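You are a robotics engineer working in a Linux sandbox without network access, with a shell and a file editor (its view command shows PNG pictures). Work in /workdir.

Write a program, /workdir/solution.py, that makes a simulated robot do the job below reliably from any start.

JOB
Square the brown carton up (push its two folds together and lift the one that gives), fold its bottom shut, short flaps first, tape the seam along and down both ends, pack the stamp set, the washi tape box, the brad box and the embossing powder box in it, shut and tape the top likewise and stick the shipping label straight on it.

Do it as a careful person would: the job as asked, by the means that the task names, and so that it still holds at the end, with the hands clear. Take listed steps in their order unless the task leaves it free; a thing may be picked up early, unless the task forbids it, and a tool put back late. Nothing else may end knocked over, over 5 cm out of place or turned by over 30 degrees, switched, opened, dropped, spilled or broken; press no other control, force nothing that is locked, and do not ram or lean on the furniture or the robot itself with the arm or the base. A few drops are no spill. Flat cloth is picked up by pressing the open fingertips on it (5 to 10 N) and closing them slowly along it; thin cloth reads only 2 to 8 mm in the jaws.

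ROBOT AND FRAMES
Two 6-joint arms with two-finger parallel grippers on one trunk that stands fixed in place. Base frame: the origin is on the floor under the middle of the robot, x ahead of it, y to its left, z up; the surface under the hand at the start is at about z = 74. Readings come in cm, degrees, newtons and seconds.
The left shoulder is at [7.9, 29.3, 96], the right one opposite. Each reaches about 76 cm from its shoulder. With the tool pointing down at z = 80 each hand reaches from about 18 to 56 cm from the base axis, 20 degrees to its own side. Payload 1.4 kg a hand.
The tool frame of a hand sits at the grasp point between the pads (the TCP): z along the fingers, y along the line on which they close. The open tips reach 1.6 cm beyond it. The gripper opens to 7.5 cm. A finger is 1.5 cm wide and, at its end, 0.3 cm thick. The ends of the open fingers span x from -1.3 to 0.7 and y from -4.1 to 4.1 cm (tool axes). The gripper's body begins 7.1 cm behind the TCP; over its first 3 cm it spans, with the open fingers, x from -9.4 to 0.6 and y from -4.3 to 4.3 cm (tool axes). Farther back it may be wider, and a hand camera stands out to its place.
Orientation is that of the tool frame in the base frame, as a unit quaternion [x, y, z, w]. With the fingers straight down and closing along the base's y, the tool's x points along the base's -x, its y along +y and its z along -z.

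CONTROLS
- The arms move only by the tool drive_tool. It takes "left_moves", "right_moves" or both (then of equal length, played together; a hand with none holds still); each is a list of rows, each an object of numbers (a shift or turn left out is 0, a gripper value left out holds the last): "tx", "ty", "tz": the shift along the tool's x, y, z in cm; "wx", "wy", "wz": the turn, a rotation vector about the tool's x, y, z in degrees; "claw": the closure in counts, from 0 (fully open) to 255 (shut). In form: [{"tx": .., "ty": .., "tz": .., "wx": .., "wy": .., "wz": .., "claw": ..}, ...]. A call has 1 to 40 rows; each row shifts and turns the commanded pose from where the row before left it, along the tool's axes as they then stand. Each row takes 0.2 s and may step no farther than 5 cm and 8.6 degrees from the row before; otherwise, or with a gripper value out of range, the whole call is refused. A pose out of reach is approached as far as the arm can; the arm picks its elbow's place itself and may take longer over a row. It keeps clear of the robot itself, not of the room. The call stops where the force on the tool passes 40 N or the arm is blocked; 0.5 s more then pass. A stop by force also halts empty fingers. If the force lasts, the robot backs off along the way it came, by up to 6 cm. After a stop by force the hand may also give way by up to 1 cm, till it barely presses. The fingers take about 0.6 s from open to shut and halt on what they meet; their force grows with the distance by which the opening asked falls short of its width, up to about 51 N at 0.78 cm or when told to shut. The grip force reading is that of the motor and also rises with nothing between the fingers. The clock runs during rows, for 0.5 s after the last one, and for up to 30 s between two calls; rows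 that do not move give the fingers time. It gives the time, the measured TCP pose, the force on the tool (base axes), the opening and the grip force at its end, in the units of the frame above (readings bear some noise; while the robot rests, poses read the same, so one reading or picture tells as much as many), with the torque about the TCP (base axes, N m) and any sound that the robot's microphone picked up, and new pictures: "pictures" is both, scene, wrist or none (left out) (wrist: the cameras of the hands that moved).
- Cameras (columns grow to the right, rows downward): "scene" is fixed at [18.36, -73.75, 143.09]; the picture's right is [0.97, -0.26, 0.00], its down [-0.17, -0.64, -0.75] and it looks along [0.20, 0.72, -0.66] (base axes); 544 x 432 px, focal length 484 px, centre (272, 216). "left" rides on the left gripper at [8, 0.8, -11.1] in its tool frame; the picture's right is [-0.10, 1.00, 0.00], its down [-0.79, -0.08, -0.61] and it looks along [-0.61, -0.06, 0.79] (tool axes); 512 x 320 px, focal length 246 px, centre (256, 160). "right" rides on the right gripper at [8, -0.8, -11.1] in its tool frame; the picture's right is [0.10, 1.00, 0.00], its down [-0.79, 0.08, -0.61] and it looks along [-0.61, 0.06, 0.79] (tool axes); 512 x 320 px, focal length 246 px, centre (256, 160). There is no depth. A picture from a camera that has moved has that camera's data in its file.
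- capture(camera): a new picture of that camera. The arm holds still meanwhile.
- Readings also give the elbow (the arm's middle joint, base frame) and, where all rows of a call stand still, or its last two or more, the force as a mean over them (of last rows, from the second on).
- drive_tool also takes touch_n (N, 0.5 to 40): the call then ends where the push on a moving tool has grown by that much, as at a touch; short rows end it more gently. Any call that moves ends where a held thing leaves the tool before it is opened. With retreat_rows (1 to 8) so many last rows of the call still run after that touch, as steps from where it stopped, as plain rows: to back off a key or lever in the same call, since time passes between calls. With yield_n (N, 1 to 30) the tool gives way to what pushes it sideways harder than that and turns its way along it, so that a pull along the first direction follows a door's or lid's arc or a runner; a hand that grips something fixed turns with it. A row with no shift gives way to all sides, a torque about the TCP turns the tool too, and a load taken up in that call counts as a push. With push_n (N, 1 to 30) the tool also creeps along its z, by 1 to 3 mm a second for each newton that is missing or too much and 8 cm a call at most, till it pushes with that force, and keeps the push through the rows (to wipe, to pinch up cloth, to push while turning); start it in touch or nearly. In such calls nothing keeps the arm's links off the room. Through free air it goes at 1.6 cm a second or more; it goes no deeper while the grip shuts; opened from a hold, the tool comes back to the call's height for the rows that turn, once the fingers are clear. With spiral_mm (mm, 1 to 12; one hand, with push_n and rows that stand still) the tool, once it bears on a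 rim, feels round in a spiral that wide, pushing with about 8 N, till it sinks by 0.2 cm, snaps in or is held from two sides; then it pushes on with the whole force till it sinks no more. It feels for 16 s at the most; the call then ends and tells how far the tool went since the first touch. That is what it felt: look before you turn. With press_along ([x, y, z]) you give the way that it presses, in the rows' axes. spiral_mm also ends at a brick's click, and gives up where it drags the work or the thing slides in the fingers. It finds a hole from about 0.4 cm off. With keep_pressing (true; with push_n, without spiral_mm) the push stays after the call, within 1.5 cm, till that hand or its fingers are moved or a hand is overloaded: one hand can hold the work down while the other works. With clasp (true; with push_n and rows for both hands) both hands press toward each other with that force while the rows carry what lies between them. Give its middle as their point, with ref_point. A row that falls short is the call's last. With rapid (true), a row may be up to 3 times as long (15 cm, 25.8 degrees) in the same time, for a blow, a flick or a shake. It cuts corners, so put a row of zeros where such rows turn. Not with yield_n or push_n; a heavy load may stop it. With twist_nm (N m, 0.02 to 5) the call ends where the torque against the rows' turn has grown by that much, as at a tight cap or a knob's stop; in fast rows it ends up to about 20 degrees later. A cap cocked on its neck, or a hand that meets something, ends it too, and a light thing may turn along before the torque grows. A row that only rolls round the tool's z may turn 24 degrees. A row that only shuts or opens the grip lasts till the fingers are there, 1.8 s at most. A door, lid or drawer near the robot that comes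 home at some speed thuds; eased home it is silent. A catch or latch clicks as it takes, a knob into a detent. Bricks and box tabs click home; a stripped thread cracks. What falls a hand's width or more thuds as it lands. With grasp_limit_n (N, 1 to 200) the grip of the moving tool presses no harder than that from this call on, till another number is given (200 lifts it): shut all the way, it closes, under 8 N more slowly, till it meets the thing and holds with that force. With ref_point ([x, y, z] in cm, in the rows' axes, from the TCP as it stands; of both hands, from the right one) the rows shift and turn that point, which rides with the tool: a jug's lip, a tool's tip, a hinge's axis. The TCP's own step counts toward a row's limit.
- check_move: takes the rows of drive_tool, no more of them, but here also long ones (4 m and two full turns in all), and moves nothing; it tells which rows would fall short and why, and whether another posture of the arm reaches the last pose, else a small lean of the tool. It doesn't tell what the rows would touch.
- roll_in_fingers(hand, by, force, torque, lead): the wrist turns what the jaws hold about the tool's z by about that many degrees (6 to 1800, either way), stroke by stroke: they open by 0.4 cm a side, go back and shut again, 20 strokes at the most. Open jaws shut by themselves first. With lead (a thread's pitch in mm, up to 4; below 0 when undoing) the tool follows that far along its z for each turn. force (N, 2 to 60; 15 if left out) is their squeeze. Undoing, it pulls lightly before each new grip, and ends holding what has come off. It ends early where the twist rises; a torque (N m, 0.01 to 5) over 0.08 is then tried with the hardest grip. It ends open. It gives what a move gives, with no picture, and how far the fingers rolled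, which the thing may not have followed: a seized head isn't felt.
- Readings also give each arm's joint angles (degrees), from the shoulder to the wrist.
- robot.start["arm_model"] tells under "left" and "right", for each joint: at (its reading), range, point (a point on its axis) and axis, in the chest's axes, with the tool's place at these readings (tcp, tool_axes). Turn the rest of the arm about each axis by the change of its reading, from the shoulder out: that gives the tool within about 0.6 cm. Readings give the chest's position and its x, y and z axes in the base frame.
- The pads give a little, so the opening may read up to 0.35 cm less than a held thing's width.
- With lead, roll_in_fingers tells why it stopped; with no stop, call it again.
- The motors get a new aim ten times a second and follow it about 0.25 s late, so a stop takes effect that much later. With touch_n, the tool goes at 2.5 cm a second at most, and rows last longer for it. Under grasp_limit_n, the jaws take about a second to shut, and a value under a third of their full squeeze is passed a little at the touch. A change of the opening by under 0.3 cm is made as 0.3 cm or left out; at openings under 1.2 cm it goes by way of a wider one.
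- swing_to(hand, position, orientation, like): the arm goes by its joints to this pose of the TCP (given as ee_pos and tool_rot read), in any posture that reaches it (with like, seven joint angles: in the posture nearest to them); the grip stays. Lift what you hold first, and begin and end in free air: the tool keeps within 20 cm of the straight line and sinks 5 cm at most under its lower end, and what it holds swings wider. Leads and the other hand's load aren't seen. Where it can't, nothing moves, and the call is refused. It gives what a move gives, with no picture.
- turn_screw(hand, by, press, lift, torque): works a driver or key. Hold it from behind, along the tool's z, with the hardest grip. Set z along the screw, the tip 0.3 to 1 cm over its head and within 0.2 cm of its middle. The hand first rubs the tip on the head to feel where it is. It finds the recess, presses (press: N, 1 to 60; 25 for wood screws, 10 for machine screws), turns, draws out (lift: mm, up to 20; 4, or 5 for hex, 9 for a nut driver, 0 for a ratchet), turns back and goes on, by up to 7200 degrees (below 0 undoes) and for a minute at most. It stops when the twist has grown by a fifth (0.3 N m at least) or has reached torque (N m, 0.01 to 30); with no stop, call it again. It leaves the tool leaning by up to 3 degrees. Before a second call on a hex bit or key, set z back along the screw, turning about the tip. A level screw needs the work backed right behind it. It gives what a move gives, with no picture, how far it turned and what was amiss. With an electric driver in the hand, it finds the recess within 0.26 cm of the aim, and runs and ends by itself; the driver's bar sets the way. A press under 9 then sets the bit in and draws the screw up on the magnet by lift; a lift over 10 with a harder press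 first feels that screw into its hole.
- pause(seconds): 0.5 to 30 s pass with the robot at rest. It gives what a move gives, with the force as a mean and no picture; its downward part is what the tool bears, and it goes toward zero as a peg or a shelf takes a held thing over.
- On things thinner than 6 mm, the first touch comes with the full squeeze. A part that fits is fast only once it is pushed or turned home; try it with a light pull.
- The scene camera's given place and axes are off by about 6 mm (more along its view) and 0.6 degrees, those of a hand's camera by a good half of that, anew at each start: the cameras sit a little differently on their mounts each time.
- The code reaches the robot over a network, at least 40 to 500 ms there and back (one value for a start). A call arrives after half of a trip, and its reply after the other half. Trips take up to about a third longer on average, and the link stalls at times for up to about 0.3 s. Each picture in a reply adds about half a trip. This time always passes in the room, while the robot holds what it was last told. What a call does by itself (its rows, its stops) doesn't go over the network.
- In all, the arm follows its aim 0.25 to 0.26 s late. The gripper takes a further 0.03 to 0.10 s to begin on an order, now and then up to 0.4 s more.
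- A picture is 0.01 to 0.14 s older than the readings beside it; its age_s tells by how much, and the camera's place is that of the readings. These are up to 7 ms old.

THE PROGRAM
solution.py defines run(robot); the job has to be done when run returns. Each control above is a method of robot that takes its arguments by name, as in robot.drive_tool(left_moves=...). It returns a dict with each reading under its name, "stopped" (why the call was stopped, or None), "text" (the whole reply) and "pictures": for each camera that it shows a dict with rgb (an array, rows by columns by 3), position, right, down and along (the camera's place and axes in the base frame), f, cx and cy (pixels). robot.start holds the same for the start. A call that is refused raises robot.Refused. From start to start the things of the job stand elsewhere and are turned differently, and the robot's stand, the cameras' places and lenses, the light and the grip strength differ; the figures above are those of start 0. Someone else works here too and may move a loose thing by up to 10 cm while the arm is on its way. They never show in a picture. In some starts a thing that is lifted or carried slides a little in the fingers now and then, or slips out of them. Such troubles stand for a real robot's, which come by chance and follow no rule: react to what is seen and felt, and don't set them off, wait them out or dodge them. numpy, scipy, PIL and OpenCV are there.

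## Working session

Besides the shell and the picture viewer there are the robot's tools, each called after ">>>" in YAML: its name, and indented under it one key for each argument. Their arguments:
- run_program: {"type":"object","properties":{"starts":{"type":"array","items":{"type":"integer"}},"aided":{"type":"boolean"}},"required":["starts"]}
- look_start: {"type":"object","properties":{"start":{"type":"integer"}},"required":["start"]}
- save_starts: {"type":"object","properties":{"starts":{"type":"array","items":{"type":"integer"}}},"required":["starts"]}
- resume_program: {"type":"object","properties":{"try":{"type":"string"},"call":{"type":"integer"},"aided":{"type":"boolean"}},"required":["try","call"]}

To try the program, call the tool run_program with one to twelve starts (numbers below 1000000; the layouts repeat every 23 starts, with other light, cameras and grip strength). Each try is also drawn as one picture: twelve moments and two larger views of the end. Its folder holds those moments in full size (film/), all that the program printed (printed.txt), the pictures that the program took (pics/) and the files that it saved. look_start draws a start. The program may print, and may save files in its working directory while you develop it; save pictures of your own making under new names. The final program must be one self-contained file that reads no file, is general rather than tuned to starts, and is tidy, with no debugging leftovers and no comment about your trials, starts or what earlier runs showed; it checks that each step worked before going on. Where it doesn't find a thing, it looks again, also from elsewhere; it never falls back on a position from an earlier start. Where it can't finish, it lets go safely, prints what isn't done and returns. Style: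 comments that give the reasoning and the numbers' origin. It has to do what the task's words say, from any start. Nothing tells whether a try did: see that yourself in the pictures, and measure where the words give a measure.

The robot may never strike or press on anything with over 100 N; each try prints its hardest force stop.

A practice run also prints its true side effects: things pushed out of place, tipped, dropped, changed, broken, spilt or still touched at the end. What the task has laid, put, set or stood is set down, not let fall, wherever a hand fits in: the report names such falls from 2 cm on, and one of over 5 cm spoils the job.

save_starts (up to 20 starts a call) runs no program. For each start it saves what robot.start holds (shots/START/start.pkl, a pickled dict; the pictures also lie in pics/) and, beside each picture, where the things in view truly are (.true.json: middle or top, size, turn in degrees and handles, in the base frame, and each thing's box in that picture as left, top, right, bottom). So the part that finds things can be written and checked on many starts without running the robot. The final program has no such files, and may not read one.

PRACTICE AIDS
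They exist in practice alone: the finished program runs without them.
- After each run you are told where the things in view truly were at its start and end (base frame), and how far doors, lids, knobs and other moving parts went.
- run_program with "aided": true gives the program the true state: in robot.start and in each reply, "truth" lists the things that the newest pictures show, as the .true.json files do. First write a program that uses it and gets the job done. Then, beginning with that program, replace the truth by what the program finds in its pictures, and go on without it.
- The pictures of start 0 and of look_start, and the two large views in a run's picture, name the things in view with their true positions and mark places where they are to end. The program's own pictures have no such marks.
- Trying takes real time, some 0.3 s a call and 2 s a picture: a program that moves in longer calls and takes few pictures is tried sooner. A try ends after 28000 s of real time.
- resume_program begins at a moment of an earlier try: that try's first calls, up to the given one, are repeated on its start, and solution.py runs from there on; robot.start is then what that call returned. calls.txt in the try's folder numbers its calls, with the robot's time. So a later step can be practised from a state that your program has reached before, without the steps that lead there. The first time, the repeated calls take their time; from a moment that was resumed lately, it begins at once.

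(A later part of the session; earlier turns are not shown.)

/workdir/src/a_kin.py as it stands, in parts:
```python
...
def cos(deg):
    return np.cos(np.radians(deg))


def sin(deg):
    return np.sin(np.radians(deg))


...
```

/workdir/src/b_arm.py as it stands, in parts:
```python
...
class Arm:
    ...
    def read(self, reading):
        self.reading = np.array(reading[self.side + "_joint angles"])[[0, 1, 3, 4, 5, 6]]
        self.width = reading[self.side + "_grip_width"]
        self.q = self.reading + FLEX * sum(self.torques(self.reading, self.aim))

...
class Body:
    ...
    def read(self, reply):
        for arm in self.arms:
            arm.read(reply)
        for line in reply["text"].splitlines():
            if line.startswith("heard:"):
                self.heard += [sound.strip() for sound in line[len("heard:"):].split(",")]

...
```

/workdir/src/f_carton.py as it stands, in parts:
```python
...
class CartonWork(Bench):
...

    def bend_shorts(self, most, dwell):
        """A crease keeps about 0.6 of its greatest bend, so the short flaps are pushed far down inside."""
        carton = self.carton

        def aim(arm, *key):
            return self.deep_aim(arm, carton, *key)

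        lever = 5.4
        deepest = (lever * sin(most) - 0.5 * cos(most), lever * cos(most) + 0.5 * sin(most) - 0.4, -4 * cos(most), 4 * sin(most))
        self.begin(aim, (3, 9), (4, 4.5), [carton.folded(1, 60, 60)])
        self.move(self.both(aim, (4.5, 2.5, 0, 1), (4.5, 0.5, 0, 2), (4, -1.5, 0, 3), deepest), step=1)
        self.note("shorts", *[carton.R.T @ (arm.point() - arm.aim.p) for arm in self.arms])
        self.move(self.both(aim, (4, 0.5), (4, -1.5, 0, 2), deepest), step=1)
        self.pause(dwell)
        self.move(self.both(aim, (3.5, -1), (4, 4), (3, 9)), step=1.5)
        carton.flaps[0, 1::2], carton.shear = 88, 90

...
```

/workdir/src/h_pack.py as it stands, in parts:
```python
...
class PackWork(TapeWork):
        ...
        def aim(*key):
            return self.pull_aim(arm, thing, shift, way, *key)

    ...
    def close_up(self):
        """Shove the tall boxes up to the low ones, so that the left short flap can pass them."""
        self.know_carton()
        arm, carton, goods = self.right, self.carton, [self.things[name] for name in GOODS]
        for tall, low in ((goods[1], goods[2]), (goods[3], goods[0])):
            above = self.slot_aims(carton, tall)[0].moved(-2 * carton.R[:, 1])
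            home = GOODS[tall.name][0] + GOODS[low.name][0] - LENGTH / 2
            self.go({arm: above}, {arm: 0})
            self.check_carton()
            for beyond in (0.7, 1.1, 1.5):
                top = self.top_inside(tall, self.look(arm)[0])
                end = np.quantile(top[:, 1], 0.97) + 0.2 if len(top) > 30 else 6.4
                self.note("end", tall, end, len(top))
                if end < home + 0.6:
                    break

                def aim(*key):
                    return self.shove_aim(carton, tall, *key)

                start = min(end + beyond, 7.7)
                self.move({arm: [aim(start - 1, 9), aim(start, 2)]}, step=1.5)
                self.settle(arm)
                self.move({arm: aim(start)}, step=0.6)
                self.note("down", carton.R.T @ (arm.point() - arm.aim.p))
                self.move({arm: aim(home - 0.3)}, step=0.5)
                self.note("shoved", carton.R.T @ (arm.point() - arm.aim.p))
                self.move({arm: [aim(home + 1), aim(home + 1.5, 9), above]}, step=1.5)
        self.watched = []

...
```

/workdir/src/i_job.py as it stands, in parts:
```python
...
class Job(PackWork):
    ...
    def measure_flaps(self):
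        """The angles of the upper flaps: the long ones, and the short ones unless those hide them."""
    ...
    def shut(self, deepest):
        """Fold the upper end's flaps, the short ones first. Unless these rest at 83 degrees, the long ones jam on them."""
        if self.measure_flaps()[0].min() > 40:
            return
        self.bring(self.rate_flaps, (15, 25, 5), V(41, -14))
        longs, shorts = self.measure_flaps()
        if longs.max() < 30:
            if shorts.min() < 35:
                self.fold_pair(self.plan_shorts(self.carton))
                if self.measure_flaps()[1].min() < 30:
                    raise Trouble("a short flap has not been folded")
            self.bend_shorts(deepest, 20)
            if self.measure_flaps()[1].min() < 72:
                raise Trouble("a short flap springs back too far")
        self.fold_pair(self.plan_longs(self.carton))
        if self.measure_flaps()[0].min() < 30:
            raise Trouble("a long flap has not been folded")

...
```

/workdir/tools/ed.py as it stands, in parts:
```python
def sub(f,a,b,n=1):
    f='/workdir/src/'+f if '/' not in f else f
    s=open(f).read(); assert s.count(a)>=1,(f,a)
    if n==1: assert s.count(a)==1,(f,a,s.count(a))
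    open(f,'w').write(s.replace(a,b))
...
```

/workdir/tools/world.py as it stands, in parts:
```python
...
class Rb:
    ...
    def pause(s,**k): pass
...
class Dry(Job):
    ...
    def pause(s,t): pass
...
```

```bash
cd /workdir && cat tools/inside.py; grep -n "^GOODS\|^LENGTH\|^FLAP\|^WIDTH\|^HEIGHT\|^KEPT" -A3 src/c_things.py src/f_carton.py; python tools/inside.py 129:33 | tail -12; python tools/inside.py 129:39 | tail -3;  python tools/inside.py 129:24 | tail -3
```

```text
import sys,glob,pickle,numpy as np
for a in sys.argv[1:]:
    r=a.split(':'); d=glob.glob(f'/workdir/runs/{int(r[0]):03d}_start{r[1]}')[0]
    L=pickle.load(open(d+'/log.pkl','rb')); marks={l.split('MARK')[1].split()[0]:int(l.split('MARK')[1].split()[1]) for l in open(d+'/log.txt') if 'MARK' in l}
    if 'closed' not in marks: continue
    print(a,marks['embos'],marks['closed'])
    last=None
    for e in L:
        if not marks['embos']-3<=e['n']<=marks.get('shut2',9999): continue
        T={t['name']:t for t in e['truth'] or []}
        if not all('brown carton %s wall'%s in T for s in ('left','right')): continue
        l,rr=[np.array(T['brown carton %s wall'%s]['centre']) for s in ('left','right')]; y=(l-rr)*np.sign((l-rr)[1]); y/=np.linalg.norm(y); m=(l+rr)/2; x=np.cross(y,[0,0,1])
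        s=''
        for n,t in T.items():
            for k in ('washi','embos','stamp','brad'):
                if k in n: p=np.array(t['centre'])-m; s+=' %s(%.1f,%.1f,%.1f)'%(k,p@x,p@y,p[2])
        s=' '.join(sorted(s.split()))
        if s and s!=last and 'washi' in s: print('  ',e['n'],s); last=s
src/c_things.py:6:GOODS = {"stamp set": (7.8, 4.8, 3.0), "washi tape box": (7.2, 4.6, 3.8), "brad box": (6.4, 4.2, 2.4),
src/c_things.py-7-         "embossing powder box": (6.8, 4.4, 3.4)}
src/c_things.py-8-# The tape gun's frame: x from the handle to the roller, y to the blade's side, z along the roll's axle.
src/c_things.py-9-ROLL, ROLLER, GUN_HEIGHT = V(3.8, 0.9, 0), V(14.15, -5.05, 0), 2.9
--
src/c_things.py:12:WIDTH, LENGTH, HEIGHT, FLAP, CARD = 14.0, 20.0, 9.6, 7.1, 0.35
src/c_things.py-13-
src/c_things.py-14-
src/c_things.py-15-def ring(centre, radius):
--
src/f_carton.py:7:KEPT = 0.55  # the share of a bend that a crease keeps
src/f_carton.py-8-WRIST_TURN = 55  # of a quarter turn the hands make so much; the table does the rest as the carton lands on an edge
src/f_carton.py-9-OFF_MIDDLE = 3.2  # 1.2 cm short of a flap's crease
src/f_carton.py-10-
   610 brad(-2.0,-6.4,-3.1) embos(3.5,1.4,-2.7) stamp(3.8,-6.0,-2.8) washi(-2.9,2.7,-2.4)
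   622 brad(-2.1,-6.5,-3.1) embos(3.6,1.5,-2.7) stamp(3.8,-6.0,-2.8) washi(-3.0,1.0,-2.5)
   630 brad(-2.1,-6.6,-3.1) embos(3.6,1.4,-2.7) stamp(3.8,-6.0,-2.8) washi(-2.8,1.0,-2.5)
   639 brad(-2.1,-6.6,-3.1) embos(3.5,1.4,-2.7) stamp(3.8,-6.0,-2.8) washi(-2.6,1.0,-2.5)
   651 brad(-2.1,-6.6,-3.1) stamp(3.8,-6.0,-2.8) washi(-2.6,1.0,-2.5)
   663 brad(-2.1,-6.6,-3.1) embos(3.6,1.5,-2.7) stamp(3.8,-6.0,-2.8) washi(-2.6,1.0,-2.5)
   669 brad(-2.1,-6.6,-3.1) stamp(3.8,-6.0,-2.8) washi(-2.6,1.0,-2.5)
   709 brad(-2.1,-6.6,-3.1) stamp(3.8,-6.0,-2.8) washi(-2.6,1.1,-2.5)
   711 brad(-2.1,-6.6,-3.1) embos(3.5,1.5,-2.7) stamp(3.8,-6.0,-2.8) washi(-2.6,1.1,-2.5)
   754 brad(-2.1,-6.6,-3.1) embos(3.5,1.5,-2.7) stamp(3.8,-6.0,-2.8) washi(-2.6,1.0,-2.5)
   796 brad(-2.2,-6.6,-3.1) embos(3.5,1.4,-2.7) stamp(3.8,-6.0,-2.8) washi(-2.6,1.0,-2.5)
   809 brad(-2.1,-6.6,-3.1) embos(3.5,1.4,-2.7) stamp(3.8,-6.0,-2.8) washi(-2.5,0.9,-2.5)
   734 brad(-2.1,-6.5,-3.1) embos(3.7,1.5,-2.7) stamp(3.8,-5.9,-2.8) washi(-3.2,0.5,-2.5)
   791 brad(-2.1,-6.4,-3.1) embos(3.7,1.6,-2.7) stamp(3.7,-5.9,-2.8) washi(-3.2,0.6,-2.5)
   806 brad(-2.1,-6.5,-3.1) embos(3.7,1.5,-2.7) stamp(3.8,-5.9,-2.8) washi(-3.2,0.5,-2.5)
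   696 brad(-2.2,-6.5,-3.1) embos(3.7,1.6,-2.7) stamp(4.1,-5.8,-2.8) washi(-3.0,0.6,-2.5)
   711 brad(-2.3,-6.5,-3.1) embos(3.7,1.6,-2.7) stamp(4.0,-5.8,-2.8) washi(-3.0,0.7,-2.5)
   764 brad(-2.3,-6.5,-3.1) embos(3.6,1.7,-2.7) stamp(4.1,-5.8,-2.8) washi(-3.1,0.7,-2.5)
```

```bash
cd /workdir && cat > /tmp/e5.py <<'EOF'
exec(open('tools/ed.py').read())
sub('src/h_pack.py','''            for beyond in (0.7, 1.1, 1.5):
''','''            # Each time the finger comes down farther behind the box and is sent farther on: the soft arm lags by 1 cm.
            for beyond, past in ((0.7, 0.4), (1.1, 1), (1.5, 1.6)):
''')
sub('src/h_pack.py','aim(home - 0.3)}','aim(home - past)}')
sub('src/f_carton.py','def bend_shorts(self, most, dwell):','def bend_shorts(self, most, force):')
sub('src/f_carton.py','''        deepest = (lever * sin(most) - 0.5 * cos(most), lever * cos(most) + 0.5 * sin(most) - 0.4, -4 * cos(most), 4 * sin(most))
''','''        deepest = (lever * sin(most) - 0.5 * cos(most), lever * cos(most) + 0.5 * sin(most) - 0.4,
                   -force * cos(most), force * sin(most))
''')
sub('src/f_carton.py','        self.pause(dwell)\n','        self.pause(20)  # held bent, card creeps and keeps a little more\n')
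sub('src/i_job.py','''            self.bend_shorts(deepest, 20)
            if self.measure_flaps()[1].min() < 72:
''','''            for force in (4, 6, 8):  # a flap that catches on a box's corner has to shove it aside
                self.bend_shorts(deepest, force)
                shorts = self.measure_flaps()[1]
                if shorts.min() > 85:
                    break
            if shorts.min() < 72:
''')
EOF
python /tmp/e5.py && grep -n "bend_shorts" src/*.py tools/world.py && python tools/build.py exp/full.py && export OMP_NUM_THREADS=1 OPENBLAS_NUM_THREADS=1 && (time python tools/world.py 0,3,7,12 2>&1 | tail -12); cat exp/r2.py; cat exp/full.py
```

```text
src/f_carton.py:478:    def bend_shorts(self, most, force):
src/i_job.py:36:                self.bend_shorts(deepest, force)
0 BAD 9s calls 284 rows 2515 pics 74 | drag C(38,-18,-10) | bring -1.4 C(42,-14,-5) 2.7 | bring -55.2 C(40,-14,15) 2.7 | bring -1.1 C(42,-18,35) 3.0 | AGAIN the tape did not stick all the way | FAIL taped1: the tape did not stick all the way ['retry', 'tape', 'lay_strip']
3 BAD 12s calls 285 rows 2579 pics 72 | AGAIN no room at the carton's folds | drag C(34,-14,-0) | bring -1.2 C(38,-16,5) 2.4 | bring -11.7 C(42,-18,35) 3.0 | AGAIN the tape did not stick all the way | FAIL taped1: the tape did not stick all the way ['retry', 'tape', 'lay_strip']
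7 BAD 10s calls 273 rows 2485 pics 69 | bring 0.3 C(42,-16,-5) 2.5 | bring -59.3 C(40,-14,15) 2.7 | bring -1.1 C(42,-18,35) 3.0 | AGAIN the tape did not stick all the way | FAIL taped1: the tape did not stick all the way ['retry', 'tape', 'lay_strip']
12 BAD 10s calls 272 rows 2474 pics 69 | bring -1.1 C(42,-18,-5) 2.6 | bring -64.1 C(40,-16,15) 3.3 | bring -0.9 C(42,-18,35) 3.0 | AGAIN the tape did not stick all the way | FAIL taped1: the tape did not stick all the way ['retry', 'tape', 'lay_strip']
FAILS=1
def main(b):
    steps(b,'shut2')
QUIET=()
def main(b):
    steps(b)
real	0m23.101s
user	0m42.132s
sys	0m0.130s
```

```bash
cd /workdir && cat src/a_kin.py src/b_arm.py
```

```text
import contextlib
import functools
import itertools
import math
import re

import cv2
import numpy as np
from scipy.optimize import least_squares
from scipy.sparse.csgraph import dijkstra
from scipy.spatial.distance import cdist
from scipy.spatial.transform import Rotation

X, Y, Z = np.eye(3)
O = np.zeros(3)
SIDES = ("left", "right")
TABLE = 74.0


class Trouble(Exception):
    """A step did not work."""


class NoRoom(Trouble):
    """Other things leave the carton or the hands at it no room."""


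class NoWay(Trouble):
    """No free way to a pose was found."""


class Stopped(Trouble):
    """The robot cut a move short."""


# ------------------------------------------------------------------ geometry


def V(*a):
    return np.array(a, float)


def norm(v):
    return float(np.linalg.norm(v))


def unit(v):
    return np.asarray(v, float) / np.linalg.norm(v)


def cos(deg):
    return np.cos(np.radians(deg))


def sin(deg):
    return np.sin(np.radians(deg))


def wrap(deg, period=360.0):
    return (deg + period / 2) % period - period / 2


def turn(v):
    """The matrix of a rotation vector in degrees."""
    return cv2.Rodrigues(np.radians(np.asarray(v, float)))[0]


def rotvec(R):
    return np.degrees(Rotation.from_matrix(R).as_rotvec())


def Rx(deg):
    c, s = math.cos(math.radians(deg)), math.sin(math.radians(deg))
    return np.array([[1, 0, 0], [0, c, -s], [0, s, c]])


def Ry(deg):
    c, s = math.cos(math.radians(deg)), math.sin(math.radians(deg))
    return np.array([[c, 0, s], [0, 1, 0], [-s, 0, c]])


def Rz(deg):
    c, s = math.cos(math.radians(deg)), math.sin(math.radians(deg))
    return np.array([[c, -s, 0], [s, c, 0], [0, 0, 1]])


def heading(R):
    """The angle of the axes about the vertical, taken from their y."""
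    return math.degrees(math.atan2(-R[0, 1], R[1, 1]))


def frame(z, x):
    """Axes with z as given and x as near to the given one as can be."""
    z = unit(z)
    x = unit(x - (x @ z) * z)
    return np.column_stack([x, np.cross(z, x), z])


CUBE = np.array(list(itertools.product((-0.5, 0.5), repeat=3)))


class Box:
    def __init__(self, centre, R, size):
        self.centre, self.R, self.size = np.asarray(centre, float), R, np.asarray(size, float)

    def corners(self):
        return self.centre + (CUBE * self.size) @ self.R.T

    def distance(self, points):
        """Signed distance of the points from the box."""
        d = np.abs((points - self.centre) @ self.R) - self.size / 2
        return np.linalg.norm(np.maximum(d, 0), axis=-1) + np.minimum(d.max(-1), 0)


# ---------------------------------------------------------------- kinematics

# Link lengths and joint ranges are those of robot.start["arm_model"]; its third joint is fixed.
UPPER, FORE, FORE_UP, WRIST, HAND, TIP_OFF = 26.4, 24.5, 6.0, 7.4, 16.63, 4.4
Q_LOW, Q_HIGH = V(-148, -88, 2, -88, 2, -118), V(173, 118, 175, 88, 178, 118)
DOWN = np.diag([-1.0, 1.0, -1.0])  # fingers down, camera toward the robot


def shoulder(sign):
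    return V(6, 30 * sign, 96)


def chain(sign, q):
    """A point on each joint's axis, the axes, and the tool pose; sign is +1 for the left arm."""
    R1 = Rz(-sign * q[0])
    p2 = shoulder(sign) + 2 * R1[:, 0]
    p3 = p2 + UPPER * (R1 @ Ry(q[1]))[:, 2]
    p4 = p3 + R1 @ Ry(q[1] + q[2] - 90) @ V(FORE, 0, FORE_UP)
    R4 = R1 @ Ry(q[1] + q[2] + q[3] - 180)
    p5 = p4 - WRIST * R4[:, 2]
    R5 = R4 @ Rx(sign * (q[4] - 90))
    R6 = R5 @ Rz(sign * q[5])
    points = np.array([shoulder(sign), p2, p3, p4, p5, p5])
    axes = np.array([-sign * Z, R1[:, 1], R1[:, 1], R1[:, 1], sign * R4[:, 0], sign * R5[:, 2]])
    return points, axes, p5 + R6 @ V(-TIP_OFF, 0, -HAND), R6 @ DOWN


def forward(sign, q):
    return chain(sign, q)[2:]


def inverse(sign, p, R):
    """Joint angles (elbow up) for a tool pose, and how many cm the wrist could reach farther."""
    w = p - HAND * R[:, 2] - TIP_OFF * R[:, 0] - shoulder(sign)
    yaw = math.atan2(w[1], w[0])
    M = Rz(-math.degrees(yaw)) @ R @ DOWN
    side = math.asin(max(-1.0, min(1.0, -M[1, 2])))
    pitch = math.atan2(M[0, 2], M[2, 2])
    roll = math.atan2(M[1, 0], M[1, 1])
    r = math.hypot(w[0], w[1]) - 2 + WRIST * math.sin(pitch)
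    h = w[2] + WRIST * math.cos(pitch)
    fore, d = math.hypot(FORE, FORE_UP), math.hypot(r, h)
    bend = math.acos(max(-1.0, min(1.0, (d * d - UPPER**2 - fore**2) / (2 * UPPER * fore))))
    q2 = math.atan2(r, h) - math.atan2(fore * math.sin(bend), UPPER + fore * math.cos(bend))
    q3 = bend + math.atan2(FORE_UP, FORE)
    q4 = (pitch - q2 - q3) % (2 * math.pi) - math.pi
    return np.degrees([-sign * yaw, q2, q3, q4, sign * side + math.pi / 2, sign * roll]), UPPER + fore - d


# ---------------------------------------------------------------------- arms

TIP = V(-0.3, 0, 1.6)  # the middle of the shut fingertips, in tool axes
STIFFNESS = V(80, 80, 80, 10, 10, 10)  # N m per radian: joint deflection against the force read
FLEX = V(0, 0.08, 0.05, 0.75, 1, 1)  # degrees per N m that the readings miss: pictures against readings
FRICTION = V(0.22, 0.55, 0.5, 0.4, 0.5, 0.4)  # degrees by which each joint rests short of its aim
MOST_AHEAD = 10.2  # cm; a tool that stands about 12 cm off its command counts as blocked
FROM_ABOVE = V(0, 0, 1.8)  # a loaded arm that has last sunk by this is borne by its friction too, and sags 3 cm less
FULL_GRIP = 200  # the grasp limit that lifts the limit
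# The finger's outline as the hand cameras show it: z, the x of its slanted edge, its thickness.
FINGER = ((1.6, -1.3, 0.3), (0, -1.9, 0.5), (-1.5, -3.0, 0.9), (-3, -4.5, 1.5), (-4.3, -6.7, 2.1),
          (-5.3, -9.4, 2.3), (-6.7, -9.4, 2.3))


# The robot's own stand: its platform, its post and the two arm bases.
STAND = [Box((-4, 0, 80), np.eye(3), (40, 88, 12)), Box((-3, 0, 125), np.eye(3), (14, 14, 80)),
         Box((6, 30, 91), np.eye(3), (13, 12, 12)), Box((6, -30, 91), np.eye(3), (13, 12, 12))]


@functools.lru_cache(maxsize=None)
def hand_shape(width):
    """The hand as balls (x, y, z, radius) in tool axes: fingers, rail, motor, camera."""
    balls = []
    for z, back, thick in FINGER:
        for x in np.linspace(0.6, back, 2 + int(-back / 1.6)):
            balls += [(x, s * (width / 2 + y), z, 0) for s in (1, -1) for y in (0, thick)]
    balls += [(x, y, -8, 0.9) for x in (-8.5, -6.5, -4.4, -2.3, -0.3) for y in (-3.4, -1.2, 1.2, 3.4)]
    balls += [(-TIP_OFF, 0, z, 3.1) for z in (-10.5, -13, -15.5, -18)]
    balls += [(x, 0, -11.7, 0.9) for x in (0.5, 2.5, 4.5, 6.5)] + [(8.8, 0, -11.9, 2.2)]
    return np.array(balls)


NOTHING = np.zeros((0, 4))
TIP_BALLS = 28  # the first so many of them are the last 3 cm of the fingers


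def clearance(balls, boxes):
    if not len(boxes):
        return 99.0
    R, centre, size = (np.array([getattr(box, k) for box in boxes]) for k in ("R", "centre", "size"))
    d = np.abs((balls[:, :3] - centre[:, None]) @ R) - size[:, None] / 2
    outside = np.maximum(d, 0)
    deepest = np.maximum(np.maximum(d[..., 0], d[..., 1]), d[..., 2])
    return (np.sqrt(np.einsum("ijk,ijk->ij", outside, outside)) + np.minimum(deepest, 0) - balls[:, 3]).min()


def separation(a, b):
    return (cdist(a[:, :3], b[:, :3]) - a[:, 3:] - b[:, 3]).min()


class Aim:
    """What a hand is to do: bring its point `at` to p, with axes R, and exert `push` there."""

    def __init__(self, p, R, at=TIP, push=O):
        self.p, self.R, self.at, self.push = np.asarray(p, float), R, at, push

    def pose(self):
        return self.p - self.R @ self.at, self.R

    def moved(self, shift=O, push=O):
        return Aim(self.p + shift, self.R, self.at, push)

    def toward(self, other, share):
        p = self.p + self.R @ (other.at - self.at)
        R = self.R @ turn(share * rotvec(self.R.T @ other.R))
        return Aim(p + share * (other.p - p), R, other.at, self.push + share * (other.push - self.push))


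class Arm:
    """One arm: its calibration, its readings, and the command that it holds."""

    def __init__(self, side, reading):
        self.side, self.sign = side, 1 if side == "left" else -1
        self.error = np.zeros(18)  # joint zeros, base turn and shift, camera turn and shift
        self.load = None  # (weight, centre of mass in tool axes) of what it carries
        self.cargo = NOTHING  # the same thing as balls in tool axes
        self.aim, self.adrift = Aim(O, DOWN), False
        self.read(reading)
        self.rest()

    def read(self, reading):
        self.reading = np.array(reading[self.side + "_joint angles"])[[0, 1, 3, 4, 5, 6]]
        self.width = reading[self.side + "_grip_width"]
        self.q = self.reading + FLEX * sum(self.torques(self.reading, self.aim))

    def rest(self):
        """After a stop the robot takes the hand's place as its command, and a loaded hand then sinks below that."""
        self.aim = Aim(*self.pose(), at=O)
        self.sent, self.lead = self.command(self.q, self.aim), np.zeros(6)

    def torques(self, q, aim):
        """The joint torques from the arm's own weight, and from the load and the aim's push."""
        points, axes, p, R = chain(self.sign, q + self.error[:6])

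        def torque(place, force):
            return np.cross(axes, (place - points) / 100) @ force

        links = torque((points[2] + 2.5 * points[3]) / 3.5, -14 * Z) * (np.arange(6) < 3)
        outside = torque(p + R @ aim.at, -aim.push)
        if self.load:
            outside += torque(p + R @ self.load[1], -self.load[0] * Z)
        return links + torque(p + R @ V(-3.5, 0, -12), -8 * Z), outside

    def command(self, q, aim):
        """The motors bear the arm's own weight, but yield to anything more."""
        own, outside = self.torques(q, aim)
        ahead = -FLEX * (own + outside) - np.degrees(outside / STIFFNESS)
        if aim.push.any():
            ahead *= min(1, MOST_AHEAD / norm(forward(self.sign, q + ahead)[0] - forward(self.sign, q)[0]))
        return q + ahead

    def to_world(self, p, R=None, error=None):
        error = self.error if error is None else error
        B, s = turn(error[6:9]), shoulder(self.sign)
        p = s + (p - s) @ B.T + error[9:12]
        return p if R is None else (p, B @ R)

    def pose(self, q=None, error=None):
        """Where the tool truly is at these joint readings."""
        error = self.error if error is None else error
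        return self.to_world(*forward(self.sign, (self.q if q is None else q) + error[:6]), error)

    def point(self):
        """Where the aim's point has got to."""
        p, R = self.pose()
        return p + R @ self.aim.at

    def joints(self, aim):
        """The joint angles at which the tool is at the aim, and how many cm of reach are left."""
        B, s = turn(self.error[6:9]), shoulder(self.sign)
        p, R = aim.pose()
        q, spare = inverse(self.sign, s + B.T @ (p - s - self.error[9:12]), B.T @ R)
        return q - self.error[:6], spare

    def margin(self, aim):
        """Degrees left to the nearest joint limit; a cm of reach counts as 8 of them."""
        q, spare = self.joints(aim)
        both = np.array([q, self.command(q, aim) if self.load or aim.push.any() else q])
        return min((both - Q_LOW).min(), (Q_HIGH - both).min(), 8 * (spare - 0.4), 2 * (both[:, 2].min() - 25))

    def push(self):
        """The force that the aim's point exerts, from how far the joints are held off their command."""
        points, axes, p, R = chain(self.sign, self.q + self.error[:6])
        torque = np.radians(self.sent - self.lead - self.reading) * STIFFNESS + self.torques(self.q, self.aim.moved())[1]
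        weight = 1 / (FRICTION * STIFFNESS)
        J = np.cross(axes, (p + R @ self.aim.at - points) / 100)
        return np.linalg.lstsq(J * weight[:, None], torque * weight, rcond=None)[0]

    def balls(self, q=None, width=None, true=True, cargo=None):
        """The hand, its cargo and the links as balls, where they truly are or where they are read."""
        q = (self.q if q is None else q) + true * self.error[:6]
        points, axes, p, R = chain(self.sign, q)
        hand = np.vstack([hand_shape(round(self.width if width is None else width, 1)),
                          self.cargo if cargo is None else cargo])
        # The forearm runs above the elbow's axis; the sizes are those that check_move keeps clear.
        share, along = np.linspace(0, 1, 7)[:, None], Rz(-self.sign * q[0]) @ Ry(q[1] + q[2] - 90)
        elbow = points[2] + FORE_UP * along[:, 2]
        links = np.vstack([elbow + 3 * along[:, 0], points[1] + share[3:] * (points[2] - points[1]),
                           elbow + share * (points[3] - elbow), (points[3] + points[4]) / 2,
                           points[4] + np.outer((5, 7.5), self.sign * axes[4])])
        centres = np.vstack([p + hand[:, :3] @ R.T, links])
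        return np.c_[self.to_world(centres) if true else centres, np.r_[hand[:, 3], 8.3, [4.1] * 11, [3.7] * 3]]


class Body:
    """Both arms, moved through drive_tool."""

    ROW = (4.0, 7.2)  # cm and degrees a row in free air, inside drive_tool's limits

    def __init__(self, robot):
        self.robot, self.heard = robot, []
        self.left, self.right = self.arms = [Arm(side, robot.start) for side in SIDES]

    def other(self, arm):
        return self.right if arm is self.left else self.left

    def read(self, reply):
        for arm in self.arms:
            arm.read(reply)
        for line in reply["text"].splitlines():
            if line.startswith("heard:"):
                self.heard += [sound.strip() for sound in line[len("heard:"):].split(",")]

    def pause(self, seconds):
        self.read(self.robot.pause(seconds=seconds))

    def send(self, commands, claws=None, **options):
        """Play lists of joint commands, leading each joint by its friction."""
        poses = {}
        for arm, qs in commands.items():
            poses[arm] = [forward(arm.sign, arm.sent)]
            for q in np.clip(qs, Q_LOW + 1, Q_HIGH - 1):
                arm.lead = np.clip(arm.lead + q - (arm.sent - arm.lead), -FRICTION, FRICTION)
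                arm.sent = q + arm.lead
                poses[arm].append(forward(arm.sign, arm.sent))
        self.play(poses, claws, **options)

    def play(self, poses, claws=None, **options):
        rows = {arm: [] for arm in poses}
        for k in range(1, len(next(iter(poses.values())))):
            steps = {arm: (P[k - 1][1].T @ (P[k][0] - P[k - 1][0]), rotvec(P[k - 1][1].T @ P[k][1]))
                     for arm, P in poses.items()}
            n = max(math.ceil(max(norm(t) / 4.95, norm(w) / 8.55, 0.5)) for t, w in steps.values())
            for arm, (t, w) in steps.items():
                for i in range(n):
                    step = [*turn(-w * i / n) @ t / n, *w / n]
                    rows[arm].append(dict(zip(("tx", "ty", "tz", "wx", "wy", "wz"), map(float, step))))
        for arm, width in (claws or {}).items():
            rows[arm][0]["claw"] = round(255 * (1 - min(max(width, 0), 7.5) / 7.5))
        for k in range(0, len(next(iter(rows.values()))), 40):
            reply = self.robot.drive_tool(**{a.side + "_moves": r[k:k + 40] for a, r in rows.items()}, **options)
            self.read(reply)
            short = re.search(r"row (\d+):[^)]*short by", reply["text"])
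            if reply["stopped"] or short and len(rows[arm]) > 1:  # a lone row only grips or trims
                for arm in rows:
                    arm.rest()
                    arm.adrift = True
                    if not reply["stopped"]:  # only a stop resets the command; else it stays about at that row
                        p, R = poses[arm][0]
                        for row in rows[arm][:k + int(short[1])]:
                            step = V(*row.values())
                            p, R = p + R @ step[:3], R @ turn(step[3:6])
                        arm.sent = inverse(arm.sign, p, R)[0]
                raise Stopped(reply["stopped"] or "a pose is out of reach")

    def realign(self, arm):
        """Rows count from the command, so once that is in doubt it is given anew as a whole pose."""
        p, R = forward(arm.sign, arm.sent)
        with contextlib.suppress(self.robot.Refused):
            self.read(self.robot.swing_to(hand=arm.side, position=p.tolist(),
                                          orientation=Rotation.from_matrix(R).as_quat().tolist()))
            arm.adrift = False

    def move(self, paths, step=2.0, swing=6.0, claws=None, **options):
        """Straight from aim to aim, at so many cm and degrees a row; paths maps arms to aims."""
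        paths = {arm: p if isinstance(p, list) else [p] for arm, p in paths.items()}
        commands = {arm: [] for arm in paths}
        for k in range(len(next(iter(paths.values())))):
            n = 1
            for arm, path in paths.items():
                a, b = arm.aim.toward(path[k], 0), path[k]
                n = max(n, norm(b.p - a.p) / step, norm(rotvec(a.R.T @ b.R)) / swing, norm(b.push - a.push) / 1.5)
            n = math.ceil(n)
            for arm, path in paths.items():
                aims = [arm.aim.toward(path[k], (i + 1) / n) for i in range(n)]
                commands[arm] += [arm.command(arm.joints(a)[0], a) for a in aims]
                arm.aim = path[k]
        self.send(commands, claws, **options)

    def room(self, qs, boxes, widths=None):
        """The least gap between the arms in qs, at those readings, and the boxes, the stand and each other.

        The robot guards itself by its readings, while real contact goes by the true places: both count.
        """
        shapes = [{arm: arm.balls(qs.get(arm), (widths or {}).get(arm), true) for arm in self.arms}
                  for true in (True, False)]
        return min(*(separation(*both.values()) for both in shapes),
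                   *(clearance(shapes[0][arm], boxes) for arm in qs),
                   *(clearance(both[arm], STAND) for both in shapes for arm in qs))

    def way(self, start, goal, boxes, widths):
        """Joint waypoints for the arms in goal, round the boxes: a road map, checked as it is used."""
        arms, rng = list(goal), np.random.default_rng(0)
        levers = np.tile(V(45, 45, 40, 28, 22, 16), len(arms)) * np.pi / 180  # cm a degree, at the most

        def split(q):
            return dict(zip(arms, q.reshape(-1, 6)))

        def room(q):
            return self.room(split(q), boxes, widths)

        def free(a, b):
            n = math.ceil(norm((b - a) * levers) / 2.5) + 1
            return all(room(a + (b - a) * k) > need for k in rng.permutation(np.arange(1, n)) / n)

        nodes = [np.concatenate([qs[arm] for arm in arms]) for qs in (start, goal)]
        need = min(2.5, room(nodes[0]) - 0.4, room(nodes[1]) - 0.4)
        if free(*nodes):
            return [goal]
        if len(arms) > 1:
            return None
        checked = {}
        for spread in (10, 18, 28, 40):
            for _ in range(60):
                q = nodes[0] + (nodes[1] - nodes[0]) * np.clip(rng.uniform(-0.4, 1.4), 0, 1)
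                q = np.clip(q + spread * rng.normal(size=6), Q_LOW + 12, Q_HIGH - 12)
                if q[2] > 35 and abs(q[0]) < 95 and room(q) > 3:
                    nodes.append(q)
            cost = cdist(nodes * levers, nodes * levers) + 8
            for (i, j), ok in checked.items():
                cost[i, j] = cost[j, i] = cost[i, j] * ok
            for _ in range(80):
                before = dijkstra(cost, indices=1, return_predecessors=True)[1]
                route = [0]
                while route[-1] >= 0 and route[-1] != 1:
                    route.append(before[route[-1]])
                if route[-1] < 0:
                    break
                for i, j in zip(route, route[1:]):
                    if (i, j) not in checked:
                        checked[i, j] = free(nodes[i], nodes[j])
                    if not checked[i, j]:
                        cost[i, j] = cost[j, i] = 0
                        break
                else:
                    return [split(nodes[i]) for i in route[1:]]
        return None

    def travel(self, aims, boxes, claws=None, pace=1.0):
        """Through free air to the aims: both arms at once where the way is straight, else in turn."""
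        start = {arm: arm.q for arm in aims}
        goal = {arm: np.clip(arm.joints(aim)[0], Q_LOW + 1, Q_HIGH - 1) for arm, aim in aims.items()}
        widths = {arm: max(arm.width, width) for arm, width in (claws or {}).items()}
        waypoints = self.way(start, goal, boxes, widths)
        if waypoints is None:
            if len(aims) == 1:
                raise NoWay("no free way for the %s arm" % next(iter(aims)).side)
            for arm in sorted(aims, key=lambda a: -self.room({a: goal[a]}, [])):
                self.travel({arm: aims[arm]}, boxes, {a: w for a, w in (claws or {}).items() if a is arm}, pace)
            return
        if any(arm.load for arm in aims):
            waypoints.insert(-1, {arm: arm.joints(aim.moved(FROM_ABOVE))[0] for arm, aim in aims.items()})
        commands = {arm: [] for arm in aims}
        for a, b in zip([start] + waypoints, waypoints):
            n = 0
            for arm in aims:
                P = [forward(arm.sign, a[arm] + (b[arm] - a[arm]) * k / 12) for k in range(13)]
                n = max(n, *(max(norm(p - o) / self.ROW[0], norm(rotvec(Q.T @ R)) / self.ROW[1])
                             for (o, Q), (p, R) in zip(P, P[1:])))
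            n = math.ceil(12 * n / pace + 0.01)
            for arm in aims:  # one row of rest at each waypoint keeps the arm from cutting the corner
                commands[arm] += [arm.command(a[arm] + (b[arm] - a[arm]) * min(1, (k + 1) / n), aims[arm])
                                  for k in range(n + 1)]
        for arm, aim in aims.items():
            arm.aim = aim
        self.send(commands, claws)
        for arm in aims:
            if arm.adrift or norm(arm.pose()[0] - arm.pose(goal[arm])[0]) > 2.5:
                self.realign(arm)

    def grip(self, claws, **options):
        self.play({arm: [forward(arm.sign, arm.sent)] * 2 for arm in claws}, claws, **options)

    def land(self, aims, steps=6):
        """Sink from 1 cm over the aims, each hand till it is held up; gives how high over its aim that was.

        Along their length the fingers are stiff, so 3 mm decide between pressing hard and not touching.
        """
        ups = dict.fromkeys(aims, 1.0)
        for _ in range(steps):
            sinking = {arm: up - 0.35 for arm, up in ups.items() if arm.point()[2] < arm.aim.p[2] + 0.35}
            if sinking:
                ups.update(sinking)
                self.move({arm: aims[arm].moved(up * Z) for arm, up in ups.items()})
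        return {arm: arm.point()[2] - aim.p[2] for arm, aim in aims.items()}

    def settle(self, *arms, within=0.2):
        """Work off what friction has left between the aims and the readings, in free air."""
        for _ in range(3):
            poses = {}
            for arm in arms:
                if norm(arm.point() - arm.aim.p) > within:
                    q = arm.joints(arm.aim)[0]
                    miss, before = q - arm.q, forward(arm.sign, arm.sent)
                    back = (miss * arm.lead < 0) & (np.abs(miss) > 0.2)
                    arm.lead = np.clip(np.where(back, np.sign(miss) * FRICTION, arm.lead + miss), -2.5, 2.5)
                    arm.sent = arm.command(q, arm.aim) + arm.lead
                    poses[arm] = [before, forward(arm.sign, arm.sent)]
            if not poses:
                return
            self.play(poses)
```

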